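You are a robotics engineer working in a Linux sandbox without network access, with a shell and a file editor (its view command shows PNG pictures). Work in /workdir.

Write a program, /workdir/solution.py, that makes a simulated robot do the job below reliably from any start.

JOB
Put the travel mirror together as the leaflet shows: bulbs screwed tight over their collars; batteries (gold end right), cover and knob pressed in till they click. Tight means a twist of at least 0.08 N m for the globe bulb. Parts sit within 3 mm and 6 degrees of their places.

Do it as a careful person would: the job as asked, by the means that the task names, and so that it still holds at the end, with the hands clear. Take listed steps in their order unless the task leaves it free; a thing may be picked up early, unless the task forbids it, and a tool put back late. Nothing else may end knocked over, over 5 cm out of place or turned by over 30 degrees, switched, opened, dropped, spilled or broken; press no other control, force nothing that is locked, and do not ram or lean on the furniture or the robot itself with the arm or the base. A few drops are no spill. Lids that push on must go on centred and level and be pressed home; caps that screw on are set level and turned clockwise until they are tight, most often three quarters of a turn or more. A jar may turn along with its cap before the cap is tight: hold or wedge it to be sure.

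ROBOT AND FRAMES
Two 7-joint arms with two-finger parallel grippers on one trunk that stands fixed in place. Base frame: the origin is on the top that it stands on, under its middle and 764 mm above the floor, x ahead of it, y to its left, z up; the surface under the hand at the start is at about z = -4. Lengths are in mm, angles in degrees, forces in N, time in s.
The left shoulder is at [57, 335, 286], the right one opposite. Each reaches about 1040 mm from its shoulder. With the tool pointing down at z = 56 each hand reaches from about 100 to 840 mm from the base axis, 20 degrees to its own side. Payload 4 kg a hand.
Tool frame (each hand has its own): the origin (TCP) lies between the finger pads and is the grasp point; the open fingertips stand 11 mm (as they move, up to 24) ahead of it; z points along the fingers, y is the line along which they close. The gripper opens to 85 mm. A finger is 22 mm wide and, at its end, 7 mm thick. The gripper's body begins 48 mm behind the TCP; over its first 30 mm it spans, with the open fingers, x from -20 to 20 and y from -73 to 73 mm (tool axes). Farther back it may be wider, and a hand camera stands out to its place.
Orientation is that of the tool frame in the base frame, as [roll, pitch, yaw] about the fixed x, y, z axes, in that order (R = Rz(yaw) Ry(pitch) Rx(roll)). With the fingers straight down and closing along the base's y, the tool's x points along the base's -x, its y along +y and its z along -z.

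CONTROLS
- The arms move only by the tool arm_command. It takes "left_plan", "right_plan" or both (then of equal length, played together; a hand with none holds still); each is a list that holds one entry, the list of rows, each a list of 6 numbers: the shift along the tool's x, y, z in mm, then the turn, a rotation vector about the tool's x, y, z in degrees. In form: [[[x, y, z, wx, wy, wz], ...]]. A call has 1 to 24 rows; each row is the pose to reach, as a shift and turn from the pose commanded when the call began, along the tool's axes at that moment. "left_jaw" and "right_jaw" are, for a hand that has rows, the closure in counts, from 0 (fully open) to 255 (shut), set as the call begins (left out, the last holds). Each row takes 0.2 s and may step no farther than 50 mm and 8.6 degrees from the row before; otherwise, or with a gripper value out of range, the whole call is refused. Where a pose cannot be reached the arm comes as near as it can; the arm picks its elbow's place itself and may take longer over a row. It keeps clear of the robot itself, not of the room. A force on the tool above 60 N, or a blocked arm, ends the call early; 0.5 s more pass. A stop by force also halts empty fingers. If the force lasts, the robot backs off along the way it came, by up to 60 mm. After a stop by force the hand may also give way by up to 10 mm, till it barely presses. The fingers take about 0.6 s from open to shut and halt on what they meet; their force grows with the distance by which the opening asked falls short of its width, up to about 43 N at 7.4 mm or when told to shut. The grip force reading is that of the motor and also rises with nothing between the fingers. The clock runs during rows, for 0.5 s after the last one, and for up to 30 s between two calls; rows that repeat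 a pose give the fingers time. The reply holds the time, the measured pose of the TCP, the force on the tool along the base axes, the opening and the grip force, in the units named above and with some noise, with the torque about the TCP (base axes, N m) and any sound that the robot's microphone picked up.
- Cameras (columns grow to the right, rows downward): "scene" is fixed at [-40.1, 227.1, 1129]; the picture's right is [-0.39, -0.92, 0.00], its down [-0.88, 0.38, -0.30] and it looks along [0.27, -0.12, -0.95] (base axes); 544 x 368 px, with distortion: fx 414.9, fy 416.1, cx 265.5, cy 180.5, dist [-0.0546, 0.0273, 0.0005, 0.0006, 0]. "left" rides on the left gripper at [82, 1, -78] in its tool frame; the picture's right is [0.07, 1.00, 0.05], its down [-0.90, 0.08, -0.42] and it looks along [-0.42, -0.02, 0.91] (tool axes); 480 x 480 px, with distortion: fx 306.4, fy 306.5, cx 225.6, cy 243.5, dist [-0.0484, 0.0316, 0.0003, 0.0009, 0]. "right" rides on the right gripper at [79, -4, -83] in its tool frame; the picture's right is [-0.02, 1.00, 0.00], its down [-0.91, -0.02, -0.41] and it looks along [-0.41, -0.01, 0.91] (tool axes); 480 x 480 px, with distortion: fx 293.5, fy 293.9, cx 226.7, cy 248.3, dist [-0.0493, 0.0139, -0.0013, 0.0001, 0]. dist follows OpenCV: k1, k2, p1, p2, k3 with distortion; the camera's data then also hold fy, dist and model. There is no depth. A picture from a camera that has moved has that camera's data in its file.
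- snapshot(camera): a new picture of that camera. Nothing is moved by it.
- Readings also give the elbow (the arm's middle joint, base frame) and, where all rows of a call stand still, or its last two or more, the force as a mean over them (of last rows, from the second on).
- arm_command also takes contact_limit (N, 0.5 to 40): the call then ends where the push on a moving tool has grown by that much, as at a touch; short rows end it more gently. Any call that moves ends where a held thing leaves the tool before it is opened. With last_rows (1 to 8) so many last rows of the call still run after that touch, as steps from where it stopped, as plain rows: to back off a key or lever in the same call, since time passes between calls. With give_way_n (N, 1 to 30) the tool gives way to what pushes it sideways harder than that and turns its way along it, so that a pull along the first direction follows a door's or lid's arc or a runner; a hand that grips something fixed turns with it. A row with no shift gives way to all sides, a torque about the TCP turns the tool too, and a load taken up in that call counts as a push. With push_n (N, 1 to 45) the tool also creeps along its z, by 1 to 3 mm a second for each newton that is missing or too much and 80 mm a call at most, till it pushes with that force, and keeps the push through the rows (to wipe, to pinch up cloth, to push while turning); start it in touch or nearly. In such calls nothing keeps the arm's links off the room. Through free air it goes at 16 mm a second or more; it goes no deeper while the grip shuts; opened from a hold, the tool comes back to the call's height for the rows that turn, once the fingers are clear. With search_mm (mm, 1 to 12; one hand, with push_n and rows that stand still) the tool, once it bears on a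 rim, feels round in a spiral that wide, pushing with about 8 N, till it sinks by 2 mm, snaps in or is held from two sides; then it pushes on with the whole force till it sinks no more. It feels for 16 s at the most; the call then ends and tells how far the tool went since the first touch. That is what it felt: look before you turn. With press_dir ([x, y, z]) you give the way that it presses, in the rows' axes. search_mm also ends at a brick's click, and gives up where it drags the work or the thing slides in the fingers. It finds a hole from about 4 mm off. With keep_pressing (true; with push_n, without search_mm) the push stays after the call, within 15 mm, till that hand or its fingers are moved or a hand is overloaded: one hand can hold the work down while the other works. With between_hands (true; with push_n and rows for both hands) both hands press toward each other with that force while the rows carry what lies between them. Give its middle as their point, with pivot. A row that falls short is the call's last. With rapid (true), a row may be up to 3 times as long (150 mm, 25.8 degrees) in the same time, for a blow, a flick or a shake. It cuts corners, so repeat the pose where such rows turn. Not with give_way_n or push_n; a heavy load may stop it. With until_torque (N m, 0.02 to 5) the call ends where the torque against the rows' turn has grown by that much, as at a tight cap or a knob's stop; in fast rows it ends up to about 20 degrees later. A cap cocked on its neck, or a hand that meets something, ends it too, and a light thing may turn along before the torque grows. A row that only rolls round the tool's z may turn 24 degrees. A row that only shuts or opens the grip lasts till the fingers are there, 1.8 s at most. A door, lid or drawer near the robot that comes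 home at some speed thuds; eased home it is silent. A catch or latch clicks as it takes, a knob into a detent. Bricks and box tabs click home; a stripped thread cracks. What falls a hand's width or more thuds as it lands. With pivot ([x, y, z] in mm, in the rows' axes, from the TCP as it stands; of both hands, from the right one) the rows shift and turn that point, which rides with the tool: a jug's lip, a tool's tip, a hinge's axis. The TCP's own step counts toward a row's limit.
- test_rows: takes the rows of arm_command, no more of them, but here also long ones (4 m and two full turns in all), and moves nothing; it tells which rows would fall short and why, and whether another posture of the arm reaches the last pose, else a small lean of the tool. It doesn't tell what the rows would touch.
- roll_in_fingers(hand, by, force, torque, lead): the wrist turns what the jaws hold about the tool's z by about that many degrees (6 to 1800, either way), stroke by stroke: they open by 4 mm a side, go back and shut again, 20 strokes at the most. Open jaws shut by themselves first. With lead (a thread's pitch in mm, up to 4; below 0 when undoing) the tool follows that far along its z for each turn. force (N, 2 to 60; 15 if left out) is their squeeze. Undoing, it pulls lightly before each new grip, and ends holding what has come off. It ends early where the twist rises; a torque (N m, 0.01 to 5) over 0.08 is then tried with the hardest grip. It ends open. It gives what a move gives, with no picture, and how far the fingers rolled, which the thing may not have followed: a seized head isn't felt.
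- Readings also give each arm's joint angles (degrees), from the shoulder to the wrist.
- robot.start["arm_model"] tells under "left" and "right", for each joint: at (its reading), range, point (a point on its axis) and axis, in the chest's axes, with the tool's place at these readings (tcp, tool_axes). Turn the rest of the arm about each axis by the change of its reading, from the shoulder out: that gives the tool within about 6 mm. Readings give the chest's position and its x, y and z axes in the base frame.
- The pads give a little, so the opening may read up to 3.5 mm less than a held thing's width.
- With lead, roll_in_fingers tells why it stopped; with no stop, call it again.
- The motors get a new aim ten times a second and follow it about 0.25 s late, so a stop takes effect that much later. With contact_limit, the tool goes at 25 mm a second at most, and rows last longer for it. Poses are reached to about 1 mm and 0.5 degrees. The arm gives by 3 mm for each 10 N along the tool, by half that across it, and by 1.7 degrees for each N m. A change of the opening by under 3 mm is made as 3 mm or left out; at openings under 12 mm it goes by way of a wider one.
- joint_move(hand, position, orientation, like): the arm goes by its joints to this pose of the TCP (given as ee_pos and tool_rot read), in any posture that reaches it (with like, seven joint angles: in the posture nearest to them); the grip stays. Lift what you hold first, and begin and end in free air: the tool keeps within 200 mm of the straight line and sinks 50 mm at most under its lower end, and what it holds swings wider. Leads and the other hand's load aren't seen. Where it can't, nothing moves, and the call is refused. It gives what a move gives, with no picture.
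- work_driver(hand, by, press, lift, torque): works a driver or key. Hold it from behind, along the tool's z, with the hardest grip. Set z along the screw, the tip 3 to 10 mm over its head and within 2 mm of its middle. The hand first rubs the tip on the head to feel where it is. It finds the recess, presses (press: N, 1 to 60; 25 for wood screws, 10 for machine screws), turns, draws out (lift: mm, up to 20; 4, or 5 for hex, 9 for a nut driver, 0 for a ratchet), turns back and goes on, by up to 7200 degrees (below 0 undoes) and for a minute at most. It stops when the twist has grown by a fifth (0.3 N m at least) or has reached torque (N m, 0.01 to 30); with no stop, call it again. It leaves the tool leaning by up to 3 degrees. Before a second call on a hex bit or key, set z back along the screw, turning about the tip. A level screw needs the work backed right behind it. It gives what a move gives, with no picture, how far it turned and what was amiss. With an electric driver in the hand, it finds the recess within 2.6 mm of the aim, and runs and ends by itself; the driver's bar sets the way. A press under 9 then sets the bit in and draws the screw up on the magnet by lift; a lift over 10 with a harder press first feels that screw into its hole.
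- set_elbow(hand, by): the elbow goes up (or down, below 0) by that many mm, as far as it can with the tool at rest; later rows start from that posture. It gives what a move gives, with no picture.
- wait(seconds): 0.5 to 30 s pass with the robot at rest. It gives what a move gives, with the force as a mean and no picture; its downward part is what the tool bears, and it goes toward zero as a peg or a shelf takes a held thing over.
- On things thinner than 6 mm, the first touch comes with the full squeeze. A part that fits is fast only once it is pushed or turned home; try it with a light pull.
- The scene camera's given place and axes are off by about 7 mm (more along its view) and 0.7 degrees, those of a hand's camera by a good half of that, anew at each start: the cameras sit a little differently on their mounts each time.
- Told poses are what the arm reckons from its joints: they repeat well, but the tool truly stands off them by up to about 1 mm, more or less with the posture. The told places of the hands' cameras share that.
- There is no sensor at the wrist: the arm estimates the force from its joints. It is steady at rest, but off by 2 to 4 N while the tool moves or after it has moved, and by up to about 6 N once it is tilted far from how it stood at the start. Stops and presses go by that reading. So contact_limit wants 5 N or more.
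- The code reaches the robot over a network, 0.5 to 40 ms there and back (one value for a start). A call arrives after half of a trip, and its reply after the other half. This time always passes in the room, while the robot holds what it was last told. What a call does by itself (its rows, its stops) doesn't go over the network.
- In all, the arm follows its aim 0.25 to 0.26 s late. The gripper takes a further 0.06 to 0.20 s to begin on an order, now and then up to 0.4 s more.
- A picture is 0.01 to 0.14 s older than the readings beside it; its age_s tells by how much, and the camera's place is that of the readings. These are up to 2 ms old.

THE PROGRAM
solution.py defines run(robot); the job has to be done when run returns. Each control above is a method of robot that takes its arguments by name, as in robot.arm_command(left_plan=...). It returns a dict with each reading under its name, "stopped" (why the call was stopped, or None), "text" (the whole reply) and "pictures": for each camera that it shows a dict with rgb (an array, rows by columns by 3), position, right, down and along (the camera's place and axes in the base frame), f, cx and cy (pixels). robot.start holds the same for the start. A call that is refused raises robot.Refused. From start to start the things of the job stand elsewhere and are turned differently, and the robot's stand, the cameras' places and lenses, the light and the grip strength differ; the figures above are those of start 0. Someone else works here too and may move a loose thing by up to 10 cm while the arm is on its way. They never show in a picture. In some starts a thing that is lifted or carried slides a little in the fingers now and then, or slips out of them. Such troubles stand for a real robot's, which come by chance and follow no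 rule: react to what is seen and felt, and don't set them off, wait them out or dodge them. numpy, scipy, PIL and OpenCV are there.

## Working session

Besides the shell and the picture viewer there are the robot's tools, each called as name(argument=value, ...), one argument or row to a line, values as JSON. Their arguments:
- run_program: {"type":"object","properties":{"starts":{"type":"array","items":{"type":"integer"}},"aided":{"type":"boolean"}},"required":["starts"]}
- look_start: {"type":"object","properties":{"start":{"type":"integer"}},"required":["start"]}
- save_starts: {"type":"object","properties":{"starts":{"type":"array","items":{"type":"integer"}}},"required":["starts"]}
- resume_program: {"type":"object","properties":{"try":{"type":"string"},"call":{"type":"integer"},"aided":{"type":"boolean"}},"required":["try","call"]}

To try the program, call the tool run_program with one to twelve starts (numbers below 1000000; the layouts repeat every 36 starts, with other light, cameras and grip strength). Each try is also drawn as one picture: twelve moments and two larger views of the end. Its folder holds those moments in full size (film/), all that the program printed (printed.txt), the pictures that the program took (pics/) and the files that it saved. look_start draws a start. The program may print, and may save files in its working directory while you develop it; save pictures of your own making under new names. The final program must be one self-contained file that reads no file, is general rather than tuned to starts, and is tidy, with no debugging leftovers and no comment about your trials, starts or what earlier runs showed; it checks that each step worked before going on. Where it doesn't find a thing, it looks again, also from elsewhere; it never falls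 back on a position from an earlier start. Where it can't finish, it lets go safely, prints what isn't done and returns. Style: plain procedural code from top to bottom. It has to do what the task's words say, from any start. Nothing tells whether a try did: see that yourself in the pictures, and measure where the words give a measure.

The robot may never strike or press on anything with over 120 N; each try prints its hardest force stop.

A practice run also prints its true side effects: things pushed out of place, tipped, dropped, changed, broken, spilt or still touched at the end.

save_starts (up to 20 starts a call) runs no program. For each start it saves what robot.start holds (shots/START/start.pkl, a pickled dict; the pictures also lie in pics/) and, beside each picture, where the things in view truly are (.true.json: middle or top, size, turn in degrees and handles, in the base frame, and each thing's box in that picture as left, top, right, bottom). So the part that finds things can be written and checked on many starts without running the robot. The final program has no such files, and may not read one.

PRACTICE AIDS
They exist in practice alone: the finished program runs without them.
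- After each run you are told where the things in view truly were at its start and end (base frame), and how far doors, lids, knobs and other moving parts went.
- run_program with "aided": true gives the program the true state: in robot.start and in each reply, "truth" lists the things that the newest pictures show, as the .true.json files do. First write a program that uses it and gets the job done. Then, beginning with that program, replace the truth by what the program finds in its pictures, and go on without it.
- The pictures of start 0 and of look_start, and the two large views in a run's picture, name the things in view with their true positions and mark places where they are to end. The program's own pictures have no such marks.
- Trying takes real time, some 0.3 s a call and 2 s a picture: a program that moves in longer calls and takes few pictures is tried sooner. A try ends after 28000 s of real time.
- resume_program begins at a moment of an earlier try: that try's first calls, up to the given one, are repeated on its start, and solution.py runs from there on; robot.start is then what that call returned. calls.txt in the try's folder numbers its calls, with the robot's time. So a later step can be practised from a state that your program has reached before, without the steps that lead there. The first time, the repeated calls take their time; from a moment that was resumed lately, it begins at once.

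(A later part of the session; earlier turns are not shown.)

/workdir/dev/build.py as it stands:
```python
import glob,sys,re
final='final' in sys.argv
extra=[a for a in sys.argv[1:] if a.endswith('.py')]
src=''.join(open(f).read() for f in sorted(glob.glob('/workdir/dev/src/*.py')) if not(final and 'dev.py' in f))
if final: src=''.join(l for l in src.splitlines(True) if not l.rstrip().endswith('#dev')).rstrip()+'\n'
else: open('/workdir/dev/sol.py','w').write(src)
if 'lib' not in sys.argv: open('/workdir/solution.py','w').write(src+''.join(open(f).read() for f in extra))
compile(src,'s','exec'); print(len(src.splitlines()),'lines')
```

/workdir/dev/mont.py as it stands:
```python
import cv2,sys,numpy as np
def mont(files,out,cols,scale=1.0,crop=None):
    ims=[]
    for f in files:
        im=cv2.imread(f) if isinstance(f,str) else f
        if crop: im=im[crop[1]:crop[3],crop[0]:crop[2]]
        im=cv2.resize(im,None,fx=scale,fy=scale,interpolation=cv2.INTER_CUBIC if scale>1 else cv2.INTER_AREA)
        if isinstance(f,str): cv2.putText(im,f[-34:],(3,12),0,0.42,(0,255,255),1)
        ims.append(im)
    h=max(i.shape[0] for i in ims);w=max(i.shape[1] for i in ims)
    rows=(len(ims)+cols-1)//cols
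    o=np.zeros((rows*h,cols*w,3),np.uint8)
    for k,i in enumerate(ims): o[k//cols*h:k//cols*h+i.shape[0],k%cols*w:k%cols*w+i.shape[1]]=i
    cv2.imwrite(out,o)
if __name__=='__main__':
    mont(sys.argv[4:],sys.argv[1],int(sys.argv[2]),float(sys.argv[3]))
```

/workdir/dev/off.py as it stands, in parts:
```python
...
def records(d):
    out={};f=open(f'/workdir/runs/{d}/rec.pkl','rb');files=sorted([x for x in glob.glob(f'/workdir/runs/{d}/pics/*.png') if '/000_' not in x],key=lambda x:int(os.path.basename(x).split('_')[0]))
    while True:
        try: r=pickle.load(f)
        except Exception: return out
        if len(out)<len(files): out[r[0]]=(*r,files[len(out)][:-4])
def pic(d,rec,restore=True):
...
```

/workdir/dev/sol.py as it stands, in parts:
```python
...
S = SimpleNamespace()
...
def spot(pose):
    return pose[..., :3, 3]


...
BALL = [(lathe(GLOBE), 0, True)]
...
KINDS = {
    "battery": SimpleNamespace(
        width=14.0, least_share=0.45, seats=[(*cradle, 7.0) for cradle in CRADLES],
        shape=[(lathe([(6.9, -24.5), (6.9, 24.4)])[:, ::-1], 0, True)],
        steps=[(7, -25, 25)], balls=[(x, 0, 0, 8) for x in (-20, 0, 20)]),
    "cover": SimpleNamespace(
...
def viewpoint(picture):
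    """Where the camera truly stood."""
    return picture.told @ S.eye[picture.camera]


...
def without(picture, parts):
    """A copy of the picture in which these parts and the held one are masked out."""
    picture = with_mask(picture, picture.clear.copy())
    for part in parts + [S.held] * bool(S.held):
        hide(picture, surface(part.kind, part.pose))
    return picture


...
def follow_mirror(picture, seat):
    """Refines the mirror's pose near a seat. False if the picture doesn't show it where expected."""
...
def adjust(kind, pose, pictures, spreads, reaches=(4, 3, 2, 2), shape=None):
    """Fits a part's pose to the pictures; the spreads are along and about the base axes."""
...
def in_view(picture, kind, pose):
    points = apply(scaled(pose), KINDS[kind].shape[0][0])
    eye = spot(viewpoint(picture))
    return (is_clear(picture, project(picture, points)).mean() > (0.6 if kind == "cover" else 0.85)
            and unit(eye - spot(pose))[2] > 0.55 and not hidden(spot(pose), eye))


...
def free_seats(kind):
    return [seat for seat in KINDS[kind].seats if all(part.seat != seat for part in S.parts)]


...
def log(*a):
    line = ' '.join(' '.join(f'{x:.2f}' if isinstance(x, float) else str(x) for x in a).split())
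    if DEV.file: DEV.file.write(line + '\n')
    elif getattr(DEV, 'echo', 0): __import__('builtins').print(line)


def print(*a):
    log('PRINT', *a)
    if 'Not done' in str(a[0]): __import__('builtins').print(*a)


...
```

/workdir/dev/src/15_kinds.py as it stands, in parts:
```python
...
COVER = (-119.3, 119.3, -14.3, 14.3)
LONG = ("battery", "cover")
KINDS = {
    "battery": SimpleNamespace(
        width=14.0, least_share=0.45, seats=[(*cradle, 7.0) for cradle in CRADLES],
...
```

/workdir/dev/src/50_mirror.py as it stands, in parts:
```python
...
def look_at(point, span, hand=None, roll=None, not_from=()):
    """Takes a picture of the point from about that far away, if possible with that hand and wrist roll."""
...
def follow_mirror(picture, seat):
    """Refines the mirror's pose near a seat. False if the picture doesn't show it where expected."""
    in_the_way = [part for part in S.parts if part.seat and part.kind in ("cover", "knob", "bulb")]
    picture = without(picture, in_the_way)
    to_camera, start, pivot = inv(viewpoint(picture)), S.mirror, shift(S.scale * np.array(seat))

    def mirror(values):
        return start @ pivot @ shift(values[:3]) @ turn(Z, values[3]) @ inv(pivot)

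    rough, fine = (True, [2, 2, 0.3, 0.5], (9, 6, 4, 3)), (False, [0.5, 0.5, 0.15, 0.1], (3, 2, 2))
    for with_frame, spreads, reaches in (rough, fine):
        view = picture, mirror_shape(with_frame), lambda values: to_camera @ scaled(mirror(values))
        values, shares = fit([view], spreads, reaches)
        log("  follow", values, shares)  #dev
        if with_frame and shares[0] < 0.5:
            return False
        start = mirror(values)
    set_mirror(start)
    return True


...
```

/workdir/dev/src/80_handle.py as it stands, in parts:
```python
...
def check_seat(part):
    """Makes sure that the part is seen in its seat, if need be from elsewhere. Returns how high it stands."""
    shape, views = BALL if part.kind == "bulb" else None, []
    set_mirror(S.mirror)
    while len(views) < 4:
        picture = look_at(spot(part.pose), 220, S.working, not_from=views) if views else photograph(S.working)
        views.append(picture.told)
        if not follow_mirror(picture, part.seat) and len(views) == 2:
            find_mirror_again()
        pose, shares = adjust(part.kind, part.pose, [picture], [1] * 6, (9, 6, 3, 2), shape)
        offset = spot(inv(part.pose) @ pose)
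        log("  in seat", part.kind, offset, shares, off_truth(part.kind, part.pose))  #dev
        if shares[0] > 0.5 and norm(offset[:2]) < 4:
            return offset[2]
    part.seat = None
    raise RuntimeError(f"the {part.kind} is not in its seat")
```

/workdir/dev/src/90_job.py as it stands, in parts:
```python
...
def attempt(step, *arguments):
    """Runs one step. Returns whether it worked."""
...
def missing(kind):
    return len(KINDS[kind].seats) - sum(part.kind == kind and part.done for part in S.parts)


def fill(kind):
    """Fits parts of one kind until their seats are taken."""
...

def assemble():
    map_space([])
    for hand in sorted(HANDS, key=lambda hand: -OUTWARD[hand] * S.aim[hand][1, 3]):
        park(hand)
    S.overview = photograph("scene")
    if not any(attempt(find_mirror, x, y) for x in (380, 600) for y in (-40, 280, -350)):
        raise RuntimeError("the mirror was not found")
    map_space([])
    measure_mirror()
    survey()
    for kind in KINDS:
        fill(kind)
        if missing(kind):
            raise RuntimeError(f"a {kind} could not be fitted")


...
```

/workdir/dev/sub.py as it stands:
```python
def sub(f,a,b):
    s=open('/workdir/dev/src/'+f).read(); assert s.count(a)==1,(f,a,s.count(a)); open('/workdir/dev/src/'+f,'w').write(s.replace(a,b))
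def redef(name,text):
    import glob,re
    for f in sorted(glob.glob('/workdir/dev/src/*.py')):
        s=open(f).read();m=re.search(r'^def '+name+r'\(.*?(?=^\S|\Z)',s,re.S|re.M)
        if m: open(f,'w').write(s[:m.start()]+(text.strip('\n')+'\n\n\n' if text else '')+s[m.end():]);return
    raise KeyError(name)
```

View /workdir/runs/026_start224/film.png

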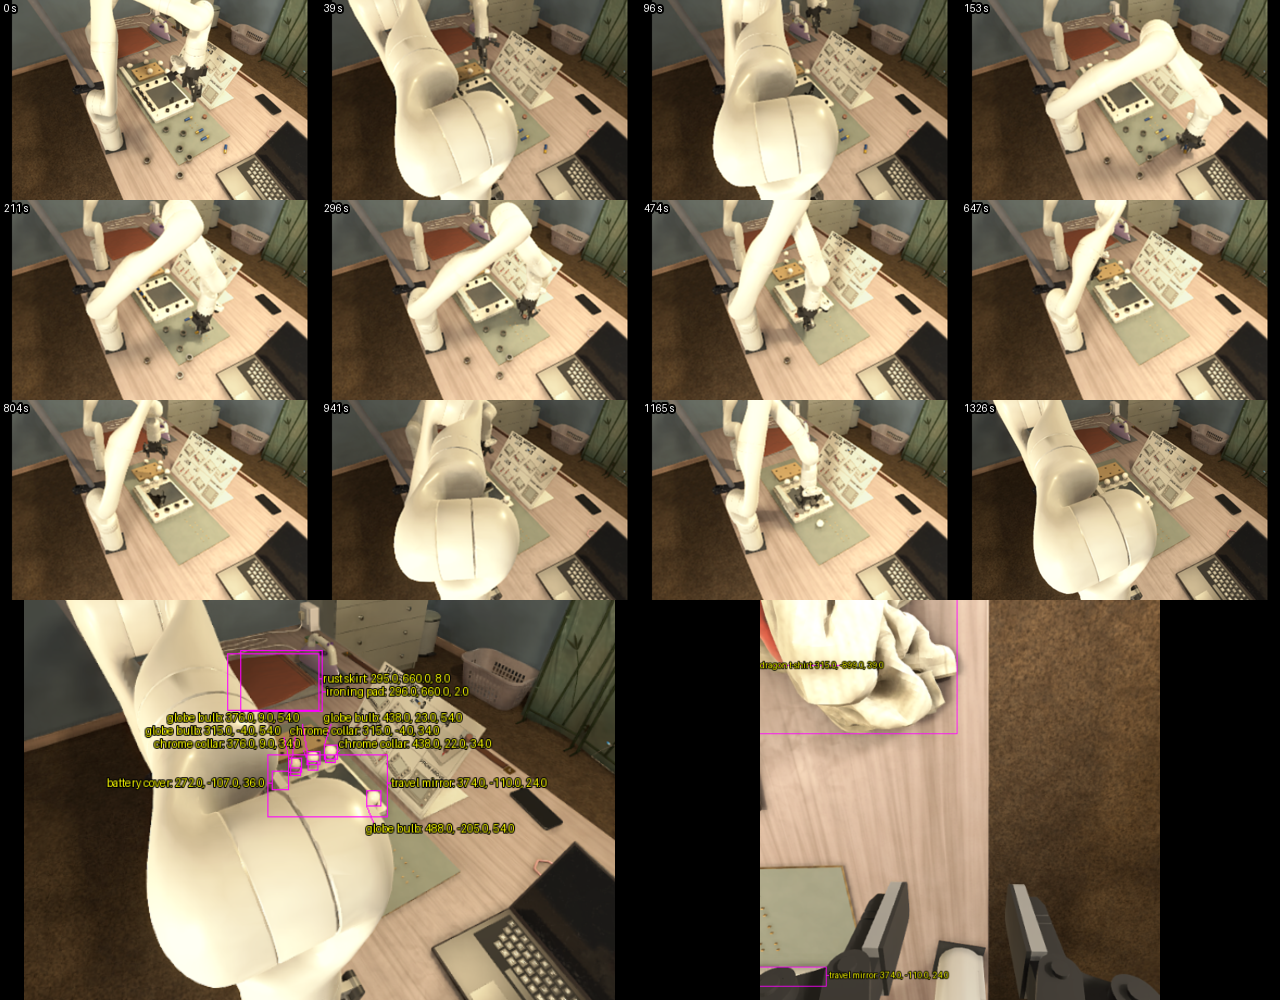

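```bash
cd /workdir; export OMP_NUM_THREADS=1; cat > dev/t70.py <<'EOF'
from off import *
for d in sys.argv[1:]:
    d=os.path.basename(d);res={k:[] for k in KINDS}
    for r in records(d).values():
        st=r[2]
        if r[1]=='scene' or st['held'] is not None or not any(q.done for q in st['parts']): continue
        p=pic(d,r);ok=None
        for q in S.parts:
            if not q.done or q.kind=='battery' and not free_seats('cover') or q.kind=='collar' and len(free_seats('bulb'))<6: continue
            if 190<norm(spot(q.pose-viewpoint(p)))<400 and in_view(p,q.kind,q.pose):
                if ok is None: ok=follow_mirror(p,q.seat)
                pose,sh=adjust(q.kind,q.pose,[p],[1]*6,(9,6,3,2),BALL if q.kind=='bulb' else None)
                res[q.kind].append(sh[0]*(norm(spot(inv(q.pose)@pose)[:2])<4))
    print(d[-3:],*[f"{k[:3]} n{len(v)} med{np.median(v):.2f} bad{(np.array(v)<=.5).mean():.2f} |" for k,v in res.items() if v])
EOF
(python3 dev/t70.py runs/026* > /tmp/a.txt 2>&1 &  python3 dev/t70.py runs/025* > /tmp/b.txt 2>&1; wait); cat /tmp/a.txt /tmp/b.txt; grep -h "^in seat" runs/02[156]*/log.txt | sed -E 's/TRUE.*//' | awk '{k=$3; s=$NF; gsub(/[\[\]]/,"",s); n[k]++; if(s+0<=0.5)b[k]++; if(s+0<=0.6)c[k]++} END{for(k in n)print k,n[k],b[k]+0,c[k]+0}'
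```

```text
216 bat n2 med0.62 bad0.50 | cov n1 med1.00 bad0.00 | kno n3 med0.88 bad0.00 | col n6 med0.89 bad0.00 | bul n4 med0.92 bad0.00 |
217
218 bat n4 med0.75 bad0.00 | cov n1 med1.00 bad0.00 | kno n2 med0.88 bad0.00 | col n8 med0.88 bad0.00 | bul n6 med0.91 bad0.00 |
219 bat n2 med0.71 bad0.00 | cov n1 med1.00 bad0.00 | kno n2 med0.86 bad0.00 | col n6 med0.92 bad0.17 | bul n6 med0.94 bad0.00 |
220 cov n2 med1.00 bad0.00 | kno n2 med0.88 bad0.00 | col n6 med0.88 bad0.00 | bul n10 med0.92 bad0.00 |
221 bat n1 med0.80 bad0.00 | cov n1 med0.96 bad0.00 | kno n4 med0.85 bad0.00 | col n8 med0.84 bad0.12 | bul n5 med0.79 bad0.00 |
222 bat n1 med0.12 bad1.00 | cov n5 med0.99 bad0.00 | kno n12 med0.87 bad0.00 | col n34 med0.87 bad0.12 | bul n2 med0.76 bad0.00 |
223 bat n1 med0.86 bad0.00 | cov n3 med0.98 bad0.00 | kno n10 med0.85 bad0.00 | col n17 med0.88 bad0.00 | bul n4 med0.88 bad0.00 |
224 bat n1 med0.75 bad0.00 | cov n1 med0.98 bad0.00 | kno n9 med0.81 bad0.00 | col n3 med0.74 bad0.33 | bul n9 med0.85 bad0.00 |
225 bat n2 med0.75 bad0.00 | cov n4 med1.00 bad0.00 | kno n6 med0.83 bad0.00 | col n5 med0.78 bad0.20 | bul n7 med0.85 bad0.00 |
226 cov n1 med0.99 bad0.00 | kno n2 med0.92 bad0.00 | bul n6 med0.77 bad0.00 |
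231 cov n4 med0.99 bad0.00 | kno n2 med0.85 bad0.00 | col n11 med0.84 bad0.00 | bul n12 med0.84 bad0.00 |
t21 bat n1 med0.87 bad0.00 | cov n1 med1.00 bad0.00 | kno n4 med0.84 bad0.00 | col n12 med0.80 bad0.00 | bul n4 med0.78 bad0.00 |
t22 bat n2 med0.78 bad0.00 | col n2 med0.80 bad0.00 | bul n7 med0.83 bad0.14 |
t24 bat n2 med0.80 bad0.00 | cov n1 med1.00 bad0.00 | kno n7 med0.88 bad0.00 | col n8 med0.88 bad0.12 | bul n3 med0.94 bad0.00 |
t26 bat n2 med0.55 bad0.50 | cov n3 med0.99 bad0.00 | kno n4 med0.86 bad0.00 | col n13 med0.89 bad0.00 | bul n5 med0.91 bad0.00 |
t27 bat n11 med0.00 bad0.91 | cov n2 med1.00 bad0.00 | kno n1 med0.85 bad0.00 | col n8 med0.84 bad0.12 | bul n2 med0.81 bad0.00 |
t29 cov n8 med0.99 bad0.00 | kno n6 med0.85 bad0.00 | col n17 med0.87 bad0.06 | bul n15 med0.89 bad0.00 |
t30 cov n1 med0.99 bad0.00 | kno n2 med0.82 bad0.00 | col n11 med0.87 bad0.00 | bul n8 med0.89 bad0.00 |
t32 bat n3 med0.64 bad0.00 | kno n5 med0.82 bad0.00 | col n11 med0.81 bad0.18 | bul n5 med0.79 bad0.00 |
t34 bat n1 med0.82 bad0.00 | cov n1 med0.98 bad0.00 | kno n4 med0.83 bad0.00 | col n7 med0.88 bad0.00 | bul n2 med0.73 bad0.00 |
t35 bat n3 med0.82 bad0.00 | cov n3 med1.00 bad0.00 | kno n6 med0.85 bad0.00 | col n2 med0.84 bad0.00 | bul n6 med0.80 bad0.00 |
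t38 bat n1 med0.86 bad0.00 | cov n1 med1.00 bad0.00 | kno n3 med0.89 bad0.00 | col n4 med0.93 bad0.00 | bul n4 med0.93 bad0.00 |
t51 kno n2 med0.80 bad0.00 | col n8 med0.86 bad0.00 | bul n5 med0.86 bad0.00 |
battery 139 3 6
bulb 421 1 2
knob 35 0 0
cover 34 0 0
collar 212 2 2
```

```bash
cd /workdir/dev; cat > /tmp/e.py <<'EOF'
from sub import *
sub('15_kinds.py','''LONG = ("battery", "cover")
''','''LONG = ("battery", "cover")
ON_TOP = ("cover", "knob", "bulb")
''')
sub('50_mirror.py','''    in_the_way = [part for part in S.parts if part.seat and part.kind in ("cover", "knob", "bulb")]
    picture = without(picture, in_the_way)
''','''    picture = without(picture, [part for part in S.parts if part.seat and part.kind in ON_TOP])
''')
sub('80_handle.py','''    part.seat = None
    raise RuntimeError(f"the {part.kind} is not in its seat")''','''    part.seat, part.done = None, False
    raise RuntimeError(f"the {part.kind} is not in its seat")''')
sub('90_job.py','''    for kind in KINDS:
        fill(kind)
        if missing(kind):
            raise RuntimeError(f"a {kind} could not be fitted")
''','''    follow_leaflet()
    attempt(review)
    follow_leaflet()
''')
sub('90_job.py','''def assemble():''','''def follow_leaflet():
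    """Takes the steps in their order, each only once the one before is complete."""
    for kind in KINDS:
        fill(kind)
        if missing(kind):
            raise RuntimeError(f"a {kind} could not be fitted")


def review():
    """Looks over the whole mirror and makes sure that the parts on top are still in their seats."""
    look_at(spot(S.mirror), 340)
    for part in S.parts:
        if part.done and part.kind in ON_TOP:
            attempt(check_seat, part)


def assemble():''')
EOF
PYTHONPATH=. python3 /tmp/e.py; cd ..; python3 dev/build.py; cat > dev/tr.sh <<'EOF'
#!/bin/bash
for d in /workdir/runs/$1*; do echo "$(basename $d): $(grep -n 'PRINT\|CRASH\| joi ' $d/log.txt | sed -E -e 's/PRINT Trouble: //' -e 's/.* joi .*/J/' | cut -c1-70 | tr '\n' '|')"; done
EOF
chmod +x dev/tr.sh
```

```text
2070 lines
```

run_program(
  starts=[217,220,227,228,229,230,232,233,234,235,236,237],
)

```text
start 217: the program ran to its end; ended at 1423 s after 896 calls; force stops 0; side effects: none; picture: runs/027_start217/film.png
truly, at the start (base frame, mm): travel mirror middle [283.0, -34.0, 23.0], turned -91.0 degrees; chrome collar middle [31.0, -229.0, 4.0], turned -27.0 degrees; chrome collar middle [241.0, -304.0, 12.0], turned -91.0 degrees; chrome collar middle [240.0, -367.0, 12.0], turned -91.0 degrees; chrome collar middle [180.0, -240.0, 12.0], turned -91.0 degrees; chrome collar middle [176.0, -435.0, 10.0], turned 177.0 degrees; chrome collar middle [-6.0, -380.0, 4.0], turned 90.0 degrees; globe bulb middle [362.0, 333.0, 24.0], turned 91.0 degrees; globe bulb middle [262.0, 332.0, 24.0], turned -124.0 degrees; globe bulb middle [457.0, 249.0, 24.0], turned -51.0 degrees; globe bulb middle [469.0, 178.0, 14.0], turned -19.0 degrees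; globe bulb middle [260.0, 193.0, 34.0], turned -91.0 degrees; globe bulb middle [325.0, 140.0, 24.0], turned -164.0 degrees; battery middle [321.0, -242.0, 12.0], turned -1.0 degrees; battery middle [344.0, -477.0, 3.0], turned -11.0 degrees; battery middle [319.0, -335.0, 12.0], turned 179.0 degrees
truly, at the end (base frame, mm): travel mirror middle [281.0, -35.0, 23.0], turned -91.0 degrees; chrome collar middle [310.0, 81.0, 33.0], turned -178.0 degrees; chrome collar middle [370.0, -153.0, 33.0], turned 13.0 degrees; chrome collar middle [247.0, 82.0, 33.0], turned -136.0 degrees; chrome collar middle [244.0, -151.0, 33.0], turned -49.0 degrees; chrome collar middle [307.0, -151.0, 33.0], turned -109.0 degrees; chrome collar middle [373.0, 81.0, 33.0], turned 56.0 degrees; globe bulb middle [244.0, -151.0, 53.0], turned -117.0 degrees; globe bulb middle [310.0, 81.0, 53.0], turned -178.0 degrees; globe bulb middle [247.0, 82.0, 53.0], turned 101.0 degrees; globe bulb middle [307.0, -152.0, 53.0], turned 12.0 degrees; globe bulb middle [373.0, 81.0, 53.0], turned 123.0 degrees; globe bulb middle [370.0, -152.0, 53.0], turned 146.0 degrees; battery cover middle [182.0, -8.0, 35.0], turned -91.0 degrees; dimmer knob middle [181.0, -152.0, 34.0], turned -34.0 degrees; dragon t-shirt middle [33.0, -784.0, 38.0], its own corners (two of the hem, then the upper outer ends) [[-101.0, -738.0, -2.0], [34.0, -766.0, -2.0], [-54.0, -859.0, 0.0], [-35.0, -704.0, -2.0]], the middle of its top edge [173.0, -795.0, 6.0], 13% lying open

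start 220: the program ran to its end; ended at 1304 s after 796 calls; force stops 0; side effects: none; picture: runs/027_start220/film.png
truly, at the start (base frame, mm): travel mirror middle [330.0, 41.0, 21.0], turned -88.0 degrees; chrome collar middle [70.0, -88.0, 1.0], turned 152.0 degrees; chrome collar middle [299.0, -251.0, 10.0], turned -88.0 degrees; chrome collar middle [160.0, -246.0, 1.0], turned -104.0 degrees; chrome collar middle [283.0, -409.0, 1.0], turned -65.0 degrees; chrome collar middle [232.0, -253.0, 10.0], turned -88.0 degrees; chrome collar middle [234.0, -320.0, 10.0], turned -88.0 degrees; globe bulb middle [486.0, 204.0, 21.0], turned -85.0 degrees; globe bulb middle [299.0, 433.0, 22.0], turned 85.0 degrees; globe bulb middle [388.0, 413.0, 21.0], turned 57.0 degrees; globe bulb middle [431.0, 436.0, 22.0], turned 164.0 degrees; globe bulb middle [293.0, 284.0, 33.0], turned 170.0 degrees; globe bulb middle [291.0, 358.0, 33.0], turned 97.0 degrees; battery middle [382.0, -180.0, 9.0], turned 2.0 degrees; battery middle [383.0, -230.0, 9.0], turned -178.0 degrees; battery middle [458.0, -350.0, 9.0], turned -29.0 degrees
truly, at the end (base frame, mm): travel mirror middle [332.0, 42.0, 21.0], turned -88.0 degrees; chrome collar middle [290.0, 165.0, 32.0], turned 140.0 degrees; chrome collar middle [366.0, -82.0, 32.0], turned 6.0 degrees; chrome collar middle [298.0, -84.0, 32.0], turned -43.0 degrees; chrome collar middle [424.0, 170.0, 32.0], turned -91.0 degrees; chrome collar middle [434.0, -80.0, 32.0], turned 29.0 degrees; chrome collar middle [357.0, 168.0, 32.0], turned -27.0 degrees; globe bulb middle [433.0, -80.0, 53.0], turned 18.0 degrees; globe bulb middle [290.0, 166.0, 53.0], turned 87.0 degrees; globe bulb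 middle [366.0, -82.0, 53.0], turned 85.0 degrees; globe bulb middle [298.0, -84.0, 53.0], turned 90.0 degrees; globe bulb middle [425.0, 170.0, 53.0], turned -88.0 degrees; globe bulb middle [357.0, 168.0, 53.0], turned 169.0 degrees; battery cover middle [225.0, 66.0, 34.0], turned -88.0 degrees; dimmer knob middle [230.0, -89.0, 33.0], turned -60.0 degrees; dragon t-shirt middle [117.0, -719.0, 34.0], its own corners (two of the hem, then the upper outer ends) [[-19.0, -680.0, -5.0], [117.0, -701.0, -6.0], [34.0, -798.0, -4.0], [46.0, -643.0, -6.0]], the middle of its top edge [257.0, -724.0, 2.0], 13% lying open

start 227: the program ran to its end; ended at 1264 s after 775 calls; force stops 0; side effects: none; picture: runs/027_start227/film.png
truly, at the start (base frame, mm): travel mirror middle [325.0, 131.0, 25.0], turned -84.0 degrees; chrome collar middle [268.0, -278.0, 15.0], turned -110.0 degrees; chrome collar middle [315.0, -146.0, 15.0], turned -84.0 degrees; chrome collar middle [322.0, -210.0, 15.0], turned -84.0 degrees; chrome collar middle [117.0, -54.0, 6.0], turned -163.0 degrees; chrome collar middle [129.0, -151.0, 6.0], turned -28.0 degrees; chrome collar middle [258.0, -217.0, 15.0], turned -84.0 degrees; globe bulb middle [414.0, 372.0, 37.0], turned -84.0 degrees; globe bulb middle [455.0, 459.0, 26.0], turned 112.0 degrees; globe bulb middle [443.0, 313.0, 26.0], turned -172.0 degrees; globe bulb middle [389.0, 536.0, 26.0], turned -148.0 degrees; globe bulb middle [301.0, 492.0, 23.0], turned -171.0 degrees; globe bulb middle [244.0, 476.0, 26.0], turned -71.0 degrees; battery middle [388.0, -74.0, 14.0], turned 6.0 degrees; battery middle [417.0, -276.0, 12.0], turned 100.0 degrees; battery middle [398.0, -167.0, 14.0], turned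 -174.0 degrees
truly, at the end (base frame, mm): travel mirror middle [326.0, 131.0, 25.0], turned -84.0 degrees; chrome collar middle [303.0, 10.0, 36.0], turned -12.0 degrees; chrome collar middle [367.0, 17.0, 36.0], turned 42.0 degrees; chrome collar middle [430.0, 24.0, 36.0], turned 9.0 degrees; chrome collar middle [405.0, 259.0, 36.0], turned 96.0 degrees; chrome collar middle [341.0, 252.0, 36.0], turned -36.0 degrees; chrome collar middle [278.0, 245.0, 36.0], turned -65.0 degrees; globe bulb middle [405.0, 259.0, 56.0], turned 121.0 degrees; globe bulb middle [278.0, 245.0, 56.0], turned -31.0 degrees; globe bulb middle [341.0, 252.0, 56.0], turned 50.0 degrees; globe bulb middle [303.0, 10.0, 56.0], turned -142.0 degrees; globe bulb middle [430.0, 23.0, 56.0], turned -21.0 degrees; globe bulb middle [366.0, 17.0, 56.0], turned -147.0 degrees; battery cover middle [223.0, 147.0, 37.0], turned 96.0 degrees; dimmer knob middle [238.0, 1.0, 36.0], turned -34.0 degrees; dragon t-shirt middle [166.0, -643.0, 40.0], its own corners (two of the hem, then the upper outer ends) [[27.0, -613.0, 1.0], [165.0, -625.0, 0.0], [89.0, -727.0, 2.0], [89.0, -572.0, 0.0]], the middle of its top edge [306.0, -637.0, 8.0], 13% lying open

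start 228: the program ran to its end; ended at 1202 s after 740 calls; force stops 0; side effects: none; picture: runs/027_start228/film.png
truly, at the start (base frame, mm): travel mirror middle [306.0, 107.0, 20.0], turned -88.0 degrees; chrome collar middle [274.0, -111.0, 9.0], turned -88.0 degrees; chrome collar middle [276.0, -177.0, 9.0], turned -88.0 degrees; chrome collar middle [278.0, -242.0, 9.0], turned -88.0 degrees; chrome collar middle [208.0, -113.0, 9.0], turned -88.0 degrees; chrome collar middle [113.0, -220.0, 1.0], turned 82.0 degrees; chrome collar middle [187.0, -295.0, 9.0], turned -72.0 degrees; globe bulb middle [415.0, 347.0, 32.0], turned -88.0 degrees; globe bulb middle [412.0, 420.0, 32.0], turned -88.0 degrees; globe bulb middle [269.0, 343.0, 32.0], turned -150.0 degrees; globe bulb middle [332.0, 496.0, 21.0], turned -24.0 degrees; globe bulb middle [248.0, 474.0, 21.0], turned -146.0 degrees; globe bulb middle [397.0, 486.0, 21.0], turned 88.0 degrees; battery middle [356.0, -108.0, 9.0], turned 2.0 degrees; battery middle [358.0, -156.0, 9.0], turned -178.0 degrees; battery middle [359.0, -204.0, 9.0], turned -178.0 degrees
truly, at the end (base frame, mm): travel mirror middle [306.0, 106.0, 20.0], turned -88.0 degrees; chrome collar middle [274.0, -16.0, 31.0], turned -11.0 degrees; chrome collar middle [397.0, 230.0, 31.0], turned -131.0 degrees; chrome collar middle [266.0, 226.0, 31.0], turned -72.0 degrees; chrome collar middle [404.0, -12.0, 31.0], turned 33.0 degrees; chrome collar middle [339.0, -15.0, 31.0], turned 159.0 degrees; chrome collar middle [332.0, 229.0, 31.0], turned -130.0 degrees; globe bulb middle [397.0, 230.0, 51.0], turned 37.0 degrees; globe bulb middle [266.0, 226.0, 51.0], turned -9.0 degrees; globe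 bulb middle [332.0, 228.0, 51.0], turned -53.0 degrees; globe bulb middle [405.0, -13.0, 51.0], turned -143.0 degrees; globe bulb middle [339.0, -15.0, 51.0], turned 82.0 degrees; globe bulb middle [273.0, -17.0, 51.0], turned 87.0 degrees; battery cover middle [202.0, 130.0, 32.0], turned 92.0 degrees; dimmer knob middle [207.0, -21.0, 31.0], turned 4.0 degrees; dragon t-shirt middle [94.0, -653.0, 34.0], its own corners (two of the hem, then the upper outer ends) [[-43.0, -614.0, -5.0], [93.0, -636.0, -6.0], [10.0, -733.0, -4.0], [22.0, -577.0, -6.0]], the middle of its top edge [233.0, -658.0, 2.0], 13% lying open

start 229: the program ran to its end; ended at 1389 s after 830 calls; force stops 0; side effects: none; picture: runs/027_start229/film.png
truly, at the start (base frame, mm): travel mirror middle [308.0, 131.0, 24.0], turned -85.0 degrees; chrome collar middle [287.0, -89.0, 13.0], turned -85.0 degrees; chrome collar middle [127.0, -174.0, 4.0], turned -135.0 degrees; chrome collar middle [203.0, -281.0, 13.0], turned -27.0 degrees; chrome collar middle [72.0, -67.0, 4.0], turned 22.0 degrees; chrome collar middle [227.0, -160.0, 13.0], turned -85.0 degrees; chrome collar middle [232.0, -225.0, 13.0], turned -85.0 degrees; globe bulb middle [404.0, 377.0, 35.0], turned -85.0 degrees; globe bulb middle [450.0, 444.0, 25.0], turned 133.0 degrees; globe bulb middle [331.0, 371.0, 35.0], turned -85.0 degrees; globe bulb middle [384.0, 528.0, 21.0], turned 66.0 degrees; globe bulb middle [257.0, 309.0, 25.0], turned -128.0 degrees; globe bulb middle [278.0, 508.0, 21.0], turned 161.0 degrees; battery middle [369.0, -81.0, 12.0], turned 5.0 degrees; battery middle [373.0, -129.0, 12.0], turned -175.0 degrees; battery middle [377.0, -177.0, 12.0], turned -175.0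 degrees
truly, at the end (base frame, mm): travel mirror middle [308.0, 133.0, 24.0], turned -85.0 degrees; chrome collar middle [261.0, 252.0, 34.0], turned -80.0 degrees; chrome collar middle [347.0, 14.0, 34.0], turned -12.0 degrees; chrome collar middle [412.0, 20.0, 34.0], turned 38.0 degrees; chrome collar middle [391.0, 263.0, 34.0], turned -80.0 degrees; chrome collar middle [281.0, 9.0, 34.0], turned 9.0 degrees; chrome collar middle [325.0, 257.0, 34.0], turned -111.0 degrees; globe bulb middle [392.0, 263.0, 55.0], turned 165.0 degrees; globe bulb middle [281.0, 9.0, 55.0], turned -147.0 degrees; globe bulb middle [326.0, 257.0, 55.0], turned 165.0 degrees; globe bulb middle [412.0, 20.0, 55.0], turned 111.0 degrees; globe bulb middle [347.0, 14.0, 55.0], turned 108.0 degrees; globe bulb middle [260.0, 252.0, 55.0], turned 21.0 degrees; battery cover middle [202.0, 151.0, 36.0], turned 95.0 degrees; dimmer knob middle [215.0, 1.0, 35.0], turned -36.0 degrees; dragon t-shirt middle [135.0, -639.0, 38.0], its own corners (two of the hem, then the upper outer ends) [[-4.0, -607.0, -2.0], [134.0, -622.0, -2.0], [56.0, -723.0, -1.0], [59.0, -567.0, -3.0]], the middle of its top edge [275.0, -637.0, 5.0], 13% lying open

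start 230: the program ran to its end; ended at 1211 s after 750 calls; force stops 0; side effects: none; picture: runs/027_start230/film.png
truly, at the start (base frame, mm): travel mirror middle [328.0, 72.0, 19.0], turned -93.0 degrees; chrome collar middle [276.0, -145.0, 8.0], turned -93.0 degrees; chrome collar middle [272.0, -212.0, 8.0], turned -93.0 degrees; chrome collar middle [268.0, -278.0, 8.0], turned -93.0 degrees; chrome collar middle [104.0, -48.0, -1.0], turned -58.0 degrees; chrome collar middle [228.0, -328.0, 8.0], turned -33.0 degrees; chrome collar middle [28.0, -190.0, -1.0], turned -90.0 degrees; globe bulb middle [413.0, 444.0, 17.0], turned 22.0 degrees; globe bulb middle [480.0, 464.0, 20.0], turned 111.0 degrees; globe bulb middle [335.0, 444.0, 19.0], turned -19.0 degrees; globe bulb middle [503.0, 307.0, 21.0], turned 63.0 degrees; globe bulb middle [313.0, 313.0, 31.0], turned -146.0 degrees; globe bulb middle [317.0, 386.0, 31.0], turned 12.0 degrees; battery middle [359.0, -149.0, 7.0], turned -3.0 degrees; battery middle [356.0, -198.0, 7.0], turned 177.0 degrees; battery middle [353.0, -247.0, 7.0], turned 177.0 degrees
truly, at the end (base frame, mm): travel mirror middle [327.0, 71.0, 19.0], turned -93.0 degrees; chrome collar middle [416.0, -56.0, 30.0], turned 24.0 degrees; chrome collar middle [350.0, -54.0, 30.0], turned 24.0 degrees; chrome collar middle [296.0, 196.0, 30.0], turned -96.0 degrees; chrome collar middle [283.0, -50.0, 30.0], turned 59.0 degrees; chrome collar middle [429.0, 189.0, 30.0], turned 24.0 degrees; chrome collar middle [363.0, 193.0, 30.0], turned -17.0 degrees; globe bulb middle [350.0, -53.0, 51.0], turned -115.0 degrees; globe bulb middle [416.0, -57.0, 51.0], turned 140.0 degrees; globe bulb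 middle [296.0, 196.0, 51.0], turned 122.0 degrees; globe bulb middle [283.0, -50.0, 51.0], turned -172.0 degrees; globe bulb middle [362.0, 193.0, 51.0], turned 64.0 degrees; globe bulb middle [429.0, 189.0, 51.0], turned -138.0 degrees; battery cover middle [224.0, 104.0, 31.0], turned -93.0 degrees; dimmer knob middle [216.0, -48.0, 30.0], turned -51.0 degrees; dragon t-shirt middle [49.0, -667.0, 33.0], its own corners (two of the hem, then the upper outer ends) [[-84.0, -615.0, -7.0], [50.0, -649.0, -7.0], [-41.0, -738.0, -6.0], [-16.0, -585.0, -8.0]], the middle of its top edge [187.0, -684.0, 0.0], 13% lying open

start 232: the program ran to its end; ended at 1210 s after 778 calls; force stops 0; side effects: none; picture: runs/027_start232/film.png
truly, at the start (base frame, mm): travel mirror middle [351.0, 123.0, 27.0], turned -99.0 degrees; chrome collar middle [130.0, -37.0, 7.0], turned -25.0 degrees; chrome collar middle [268.0, -146.0, 16.0], turned -99.0 degrees; chrome collar middle [258.0, -209.0, 16.0], turned -99.0 degrees; chrome collar middle [215.0, -71.0, 16.0], turned -99.0 degrees; chrome collar middle [69.0, -227.0, 7.0], turned -84.0 degrees; chrome collar middle [154.0, -258.0, 16.0], turned 149.0 degrees; globe bulb middle [550.0, 358.0, 29.0], turned 20.0 degrees; globe bulb middle [442.0, 467.0, 24.0], turned -40.0 degrees; globe bulb middle [404.0, 298.0, 29.0], turned -100.0 degrees; globe bulb middle [481.0, 483.0, 27.0], turned 130.0 degrees; globe bulb middle [360.0, 357.0, 38.0], turned -99.0 degrees; globe bulb middle [372.0, 427.0, 38.0], turned -99.0 degrees; battery middle [358.0, -94.0, 15.0], turned -9.0 degrees; battery middle [351.0, -141.0, 15.0], turned 171.0 degrees; battery middle [313.0, -318.0, 7.0], turned -107.0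 degrees
truly, at the end (base frame, mm): travel mirror middle [351.0, 121.0, 27.0], turned -99.0 degrees; chrome collar middle [360.0, -1.0, 37.0], turned 120.0 degrees; chrome collar middle [463.0, 224.0, 37.0], turned -140.0 degrees; chrome collar middle [399.0, 234.0, 37.0], turned -90.0 degrees; chrome collar middle [296.0, 9.0, 37.0], turned 12.0 degrees; chrome collar middle [424.0, -13.0, 37.0], turned -145.0 degrees; globe bulb middle [296.0, 9.0, 57.0], turned 145.0 degrees; globe bulb middle [360.0, -2.0, 57.0], turned -128.0 degrees; globe bulb middle [462.0, 224.0, 57.0], turned 85.0 degrees; globe bulb middle [424.0, -12.0, 57.0], turned -51.0 degrees; globe bulb middle [398.0, 234.0, 57.0], turned 79.0 degrees; globe bulb middle [335.0, 245.0, 57.0], turned 95.0 degrees; battery cover middle [255.0, 164.0, 39.0], turned 81.0 degrees; dimmer knob middle [231.0, 17.0, 38.0], turned -47.0 degrees; dragon t-shirt middle [-4.0, -583.0, 41.0], its own corners (two of the hem, then the upper outer ends) [[-131.0, -518.0, 2.0], [-1.0, -565.0, 1.0], [-101.0, -645.0, 3.0], [-60.0, -495.0, 1.0]], the middle of its top edge [132.0, -614.0, 9.0], 13% lying open; laptop middle [366.0, -608.0, 8.0], turned -88.0 degrees

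start 233: the program ran to its end; ended at 1775 s after 1100 calls; force stops 0; side effects: none; picture: runs/027_start233/film.png
truly, at the start (base frame, mm): travel mirror middle [344.0, -120.0, 26.0], turned -94.0 degrees; chrome collar middle [291.0, -330.0, 15.0], turned -94.0 degrees; chrome collar middle [286.0, -395.0, 15.0], turned -94.0 degrees; chrome collar middle [118.0, -423.0, 6.0], turned -66.0 degrees; chrome collar middle [40.0, -225.0, 6.0], turned 172.0 degrees; chrome collar middle [222.0, -390.0, 15.0], turned -94.0 degrees; chrome collar middle [217.0, -455.0, 15.0], turned -94.0 degrees; globe bulb middle [467.0, 43.0, 23.0], turned -66.0 degrees; globe bulb middle [457.0, 234.0, 27.0], turned -27.0 degrees; globe bulb middle [403.0, 109.0, 37.0], turned -94.0 degrees; globe bulb middle [408.0, 180.0, 37.0], turned -94.0 degrees; globe bulb middle [526.0, 188.0, 27.0], turned -147.0 degrees; globe bulb middle [359.0, 253.0, 27.0], turned -113.0 degrees; battery middle [371.0, -335.0, 14.0], turned -4.0 degrees; battery middle [426.0, -540.0, 13.0], turned 78.0 degrees; battery middle [349.0, -528.0, 14.0], turned -114.0 degrees
truly, at the end (base frame, mm): travel mirror middle [346.0, -120.0, 26.0], turned -94.0 degrees; chrome collar middle [302.0, -236.0, 36.0], turned -9.0 degrees; chrome collar middle [430.0, -246.0, 36.0], turned 75.0 degrees; chrome collar middle [319.0, 2.0, 36.0], turned 47.0 degrees; chrome collar middle [366.0, -241.0, 36.0], turned -127.0 degrees; globe bulb middle [383.0, -3.0, 56.0], turned -91.0 degrees; globe bulb middle [430.0, -246.0, 56.0], turned 142.0 degrees; globe bulb middle [447.0, -7.0, 56.0], turned -85.0 degrees; globe bulb middle [319.0, 2.0, 56.0], turned -88.0 degrees; globe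 bulb middle [302.0, -237.0, 56.0], turned -52.0 degrees; globe bulb middle [366.0, -241.0, 56.0], turned 125.0 degrees; battery cover middle [247.0, -86.0, 38.0], turned -94.0 degrees; dimmer knob middle [236.0, -234.0, 37.0], turned 114.0 degrees; dragon t-shirt middle [55.0, -855.0, 40.0], its own corners (two of the hem, then the upper outer ends) [[-77.0, -802.0, 1.0], [56.0, -837.0, 0.0], [-36.0, -925.0, 2.0], [-9.0, -772.0, 0.0]], the middle of its top edge [193.0, -874.0, 8.0], 13% lying open; laptop middle [407.0, -772.0, 7.0], turned -81.0 degrees
truly, parts that move: laptop lid turns from 0 (shut) to 125 (open) degrees: 110.1 at the start, 110.1 to 110.1 on the way, 110.1 at the end

start 234: the program ran to its end; ended at 1355 s after 844 calls; force stops 0; side effects: none; picture: runs/027_start234/film.png
truly, at the start (base frame, mm): travel mirror middle [331.0, 210.0, 26.0], turned -104.0 degrees; chrome collar middle [242.0, 13.0, 16.0], turned -104.0 degrees; chrome collar middle [226.0, -50.0, 16.0], turned -104.0 degrees; chrome collar middle [159.0, -157.0, 16.0], turned 44.0 degrees; chrome collar middle [7.0, 88.0, 7.0], turned 163.0 degrees; chrome collar middle [164.0, -34.0, 16.0], turned -104.0 degrees; chrome collar middle [148.0, -97.0, 16.0], turned -104.0 degrees; globe bulb middle [517.0, 327.0, 24.0], turned -110.0 degrees; globe bulb middle [555.0, 429.0, 28.0], turned -82.0 degrees; globe bulb middle [469.0, 543.0, 27.0], turned -50.0 degrees; globe bulb middle [389.0, 556.0, 29.0], turned 55.0 degrees; globe bulb middle [372.0, 393.0, 29.0], turned -152.0 degrees; globe bulb middle [555.0, 551.0, 27.0], turned 27.0 degrees; battery middle [320.0, -7.0, 15.0], turned -14.0 degrees; battery middle [308.0, -52.0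, 15.0], turned 166.0 degrees; battery middle [256.0, -239.0, 6.0], turned -144.0 degrees
truly, at the end (base frame, mm): travel mirror middle [328.0, 213.0, 26.0], turned -103.0 degrees; chrome collar middle [320.0, 337.0, 36.0], turned 152.0 degrees; chrome collar middle [445.0, 307.0, 36.0], turned -149.0 degrees; chrome collar middle [327.0, 91.0, 36.0], turned 61.0 degrees; chrome collar middle [382.0, 322.0, 36.0], turned 46.0 degrees; chrome collar middle [265.0, 104.0, 36.0], turned 4.0 degrees; chrome collar middle [390.0, 75.0, 36.0], turned -57.0 degrees; globe bulb middle [383.0, 322.0, 57.0], turned -82.0 degrees; globe bulb middle [265.0, 105.0, 57.0], turned -53.0 degrees; globe bulb middle [328.0, 90.0, 57.0], turned -7.0 degrees; globe bulb middle [446.0, 307.0, 57.0], turned 22.0 degrees; globe bulb middle [320.0, 337.0, 57.0], turned -16.0 degrees; globe bulb middle [390.0, 75.0, 57.0], turned 44.0 degrees; battery cover middle [235.0, 262.0, 38.0], turned 77.0 degrees; dimmer knob middle [201.0, 118.0, 37.0], turned -88.0 degrees; laptop power button middle [246.0, -670.0, 9.0], slid to -0.0 (shut 0.0, open 2.0)
truly, parts that move: laptop power button slides from 0 (shut) to 2 (open) mm: -0 at the start, -0 to -0 on the way, -0 at the end

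start 235: the program ran to its end; ended at 1527 s after 905 calls; force stops 0; side effects: none; picture: runs/027_start235/film.png
truly, at the start (base frame, mm): travel mirror middle [329.0, 93.0, 18.0], turned -96.0 degrees; chrome collar middle [265.0, -342.0, -1.0], turned 7.0 degrees; chrome collar middle [263.0, -178.0, 8.0], turned -96.0 degrees; chrome collar middle [256.0, -242.0, 8.0], turned -96.0 degrees; chrome collar middle [83.0, -48.0, -1.0], turned 65.0 degrees; chrome collar middle [199.0, -171.0, 8.0], turned -96.0 degrees; chrome collar middle [193.0, -235.0, 8.0], turned -96.0 degrees; globe bulb middle [465.0, 311.0, 29.0], turned -96.0 degrees; globe bulb middle [516.0, 402.0, 20.0], turned 44.0 degrees; globe bulb middle [383.0, 267.0, 19.0], turned 60.0 degrees; globe bulb middle [300.0, 268.0, 15.0], turned -78.0 degrees; globe bulb middle [411.0, 474.0, 19.0], turned 133.0 degrees; globe bulb middle [366.0, 442.0, 21.0], turned 71.0 degrees; battery middle [349.0, -121.0, 7.0], turned -6.0 degrees; battery middle [344.0, -168.0, 7.0], turned 174.0 degrees; battery middle [340.0, -215.0, 7.0], turned 174.0 degrees
truly, at the end (base frame, mm): travel mirror middle [331.0, 95.0, 18.0], turned -95.0 degrees; chrome collar middle [306.0, 216.0, 28.0], turned -133.0 degrees; chrome collar middle [434.0, 205.0, 28.0], turned -148.0 degrees; chrome collar middle [348.0, -25.0, 28.0], turned 19.0 degrees; chrome collar middle [412.0, -32.0, 28.0], turned 150.0 degrees; chrome collar middle [370.0, 210.0, 28.0], turned -134.0 degrees; chrome collar middle [283.0, -20.0, 28.0], turned 32.0 degrees; globe bulb middle [434.0, 205.0, 48.0], turned 141.0 degrees; globe bulb middle [284.0, -20.0, 48.0], turned -167.0 degrees; globe bulb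 middle [306.0, 217.0, 48.0], turned -141.0 degrees; globe bulb middle [370.0, 211.0, 48.0], turned -164.0 degrees; globe bulb middle [411.0, -32.0, 48.0], turned -123.0 degrees; globe bulb middle [348.0, -26.0, 48.0], turned 139.0 degrees; battery cover middle [233.0, 131.0, 30.0], turned 85.0 degrees; dimmer knob middle [219.0, -15.0, 29.0], turned -18.0 degrees; dragon t-shirt middle [16.0, -633.0, 33.0], its own corners (two of the hem, then the upper outer ends) [[-114.0, -575.0, -7.0], [19.0, -615.0, -7.0], [-77.0, -700.0, -6.0], [-45.0, -547.0, -7.0]], the middle of its top edge [154.0, -656.0, 1.0], 13% lying open

start 236: the program ran to its end; ended at 1215 s after 759 calls; force stops 0; side effects: none; picture: runs/027_start236/film.png
truly, at the start (base frame, mm): travel mirror middle [341.0, 44.0, 18.0], turned -99.0 degrees; chrome collar middle [272.0, -157.0, 8.0], turned -99.0 degrees; chrome collar middle [262.0, -220.0, 8.0], turned -99.0 degrees; chrome collar middle [253.0, -283.0, 8.0], turned -99.0 degrees; chrome collar middle [246.0, -383.0, -1.0], turned 61.0 degrees; chrome collar middle [200.0, -210.0, 8.0], turned -99.0 degrees; chrome collar middle [72.0, -197.0, -1.0], turned -93.0 degrees; globe bulb middle [530.0, 197.0, 16.0], turned -30.0 degrees; globe bulb middle [498.0, 322.0, 29.0], turned -99.0 degrees; globe bulb middle [526.0, 388.0, 16.0], turned 158.0 degrees; globe bulb middle [429.0, 333.0, 29.0], turned -99.0 degrees; globe bulb middle [413.0, 202.0, 16.0], turned -98.0 degrees; globe bulb middle [431.0, 409.0, 19.0], turned -117.0 degrees; battery middle [351.0, -169.0, 7.0], turned -9.0 degrees; battery middle [343.0, -215.0, 7.0], turned 171.0 degrees; battery middle [385.0, -408.0, -1.0], turned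 90.0 degrees
truly, at the end (base frame, mm): travel mirror middle [344.0, 47.0, 18.0], turned -99.0 degrees; chrome collar middle [452.0, 150.0, 28.0], turned -161.0 degrees; chrome collar middle [354.0, -74.0, 28.0], turned -2.0 degrees; chrome collar middle [326.0, 169.0, 28.0], turned -93.0 degrees; chrome collar middle [291.0, -63.0, 28.0], turned 84.0 degrees; chrome collar middle [389.0, 159.0, 28.0], turned -107.0 degrees; chrome collar middle [416.0, -82.0, 28.0], turned -71.0 degrees; globe bulb middle [452.0, 150.0, 48.0], turned -70.0 degrees; globe bulb middle [326.0, 169.0, 48.0], turned 144.0 degrees; globe bulb middle [354.0, -73.0, 48.0], turned -132.0 degrees; globe bulb middle [389.0, 159.0, 48.0], turned 146.0 degrees; globe bulb middle [417.0, -83.0, 48.0], turned 102.0 degrees; globe bulb middle [291.0, -64.0, 48.0], turned -17.0 degrees; battery cover middle [249.0, 88.0, 30.0], turned -99.0 degrees; dimmer knob middle [227.0, -56.0, 29.0], turned -61.0 degrees; dragon t-shirt middle [-8.0, -664.0, 33.0], its own corners (two of the hem, then the upper outer ends) [[-135.0, -600.0, -6.0], [-5.0, -647.0, -7.0], [-104.0, -727.0, -5.0], [-64.0, -576.0, -7.0]], the middle of its top edge [129.0, -694.0, 1.0], 13% lying open
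truly, parts that move: laptop lid turns from 0 (shut) to 125 (open) degrees: 110.1 at the start, 110.1 to 110.1 on the way, 110.1 at the end

start 237: the program ran to its end; ended at 1236 s after 770 calls; force stops 0; side effects: none; picture: runs/027_start237/film.png
truly, at the start (base frame, mm): travel mirror middle [349.0, 16.0, 22.0], turned -89.0 degrees; chrome collar middle [124.0, -131.0, 2.0], turned -137.0 degrees; chrome collar middle [313.0, -268.0, 11.0], turned -89.0 degrees; chrome collar middle [313.0, -334.0, 11.0], turned -89.0 degrees; chrome collar middle [297.0, -400.0, 11.0], turned 146.0 degrees; chrome collar middle [247.0, -268.0, 11.0], turned -89.0 degrees; chrome collar middle [126.0, -269.0, 2.0], turned 95.0 degrees; globe bulb middle [463.0, 254.0, 33.0], turned -89.0 degrees; globe bulb middle [462.0, 327.0, 33.0], turned -89.0 degrees; globe bulb middle [378.0, 196.0, 22.0], turned -71.0 degrees; globe bulb middle [459.0, 410.0, 23.0], turned 148.0 degrees; globe bulb middle [318.0, 253.0, 33.0], turned -89.0 degrees; globe bulb middle [380.0, 381.0, 23.0], turned -131.0 degrees; battery middle [395.0, -200.0, 10.0], turned 1.0 degrees; battery middle [469.0, -394.0, 10.0], turned 167.0 degrees; battery middle [395.0, -297.0, 10.0], turned -179.0 degrees
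truly, at the end (base frame, mm): travel mirror middle [349.0, 16.0, 22.0], turned -90.0 degrees; chrome collar middle [445.0, -105.0, 32.0], turned -77.0 degrees; chrome collar middle [377.0, 139.0, 32.0], turned -119.0 degrees; chrome collar middle [443.0, 139.0, 32.0], turned -134.0 degrees; chrome collar middle [313.0, -107.0, 32.0], turned -124.0 degrees; chrome collar middle [380.0, -105.0, 32.0], turned 0.0 degrees; chrome collar middle [311.0, 138.0, 32.0], turned 6.0 degrees; globe bulb middle [443.0, 139.0, 53.0], turned 106.0 degrees; globe bulb middle [311.0, 138.0, 53.0], turned 92.0 degrees; globe bulb middle [445.0, -105.0, 53.0], turned -23.0 degrees; globe bulb middle [379.0, -106.0, 53.0], turned 105.0 degrees; globe bulb middle [377.0, 138.0, 53.0], turned 77.0 degrees; globe bulb middle [314.0, -106.0, 53.0], turned -133.0 degrees; battery cover middle [245.0, 42.0, 34.0], turned -89.0 degrees; dimmer knob middle [247.0, -109.0, 33.0], turned -61.0 degrees; dragon t-shirt middle [120.0, -740.0, 36.0], its own corners (two of the hem, then the upper outer ends) [[-16.0, -697.0, -4.0], [120.0, -722.0, -4.0], [35.0, -817.0, -3.0], [50.0, -662.0, -5.0]], the middle of its top edge [259.0, -748.0, 3.0], 13% lying open
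```

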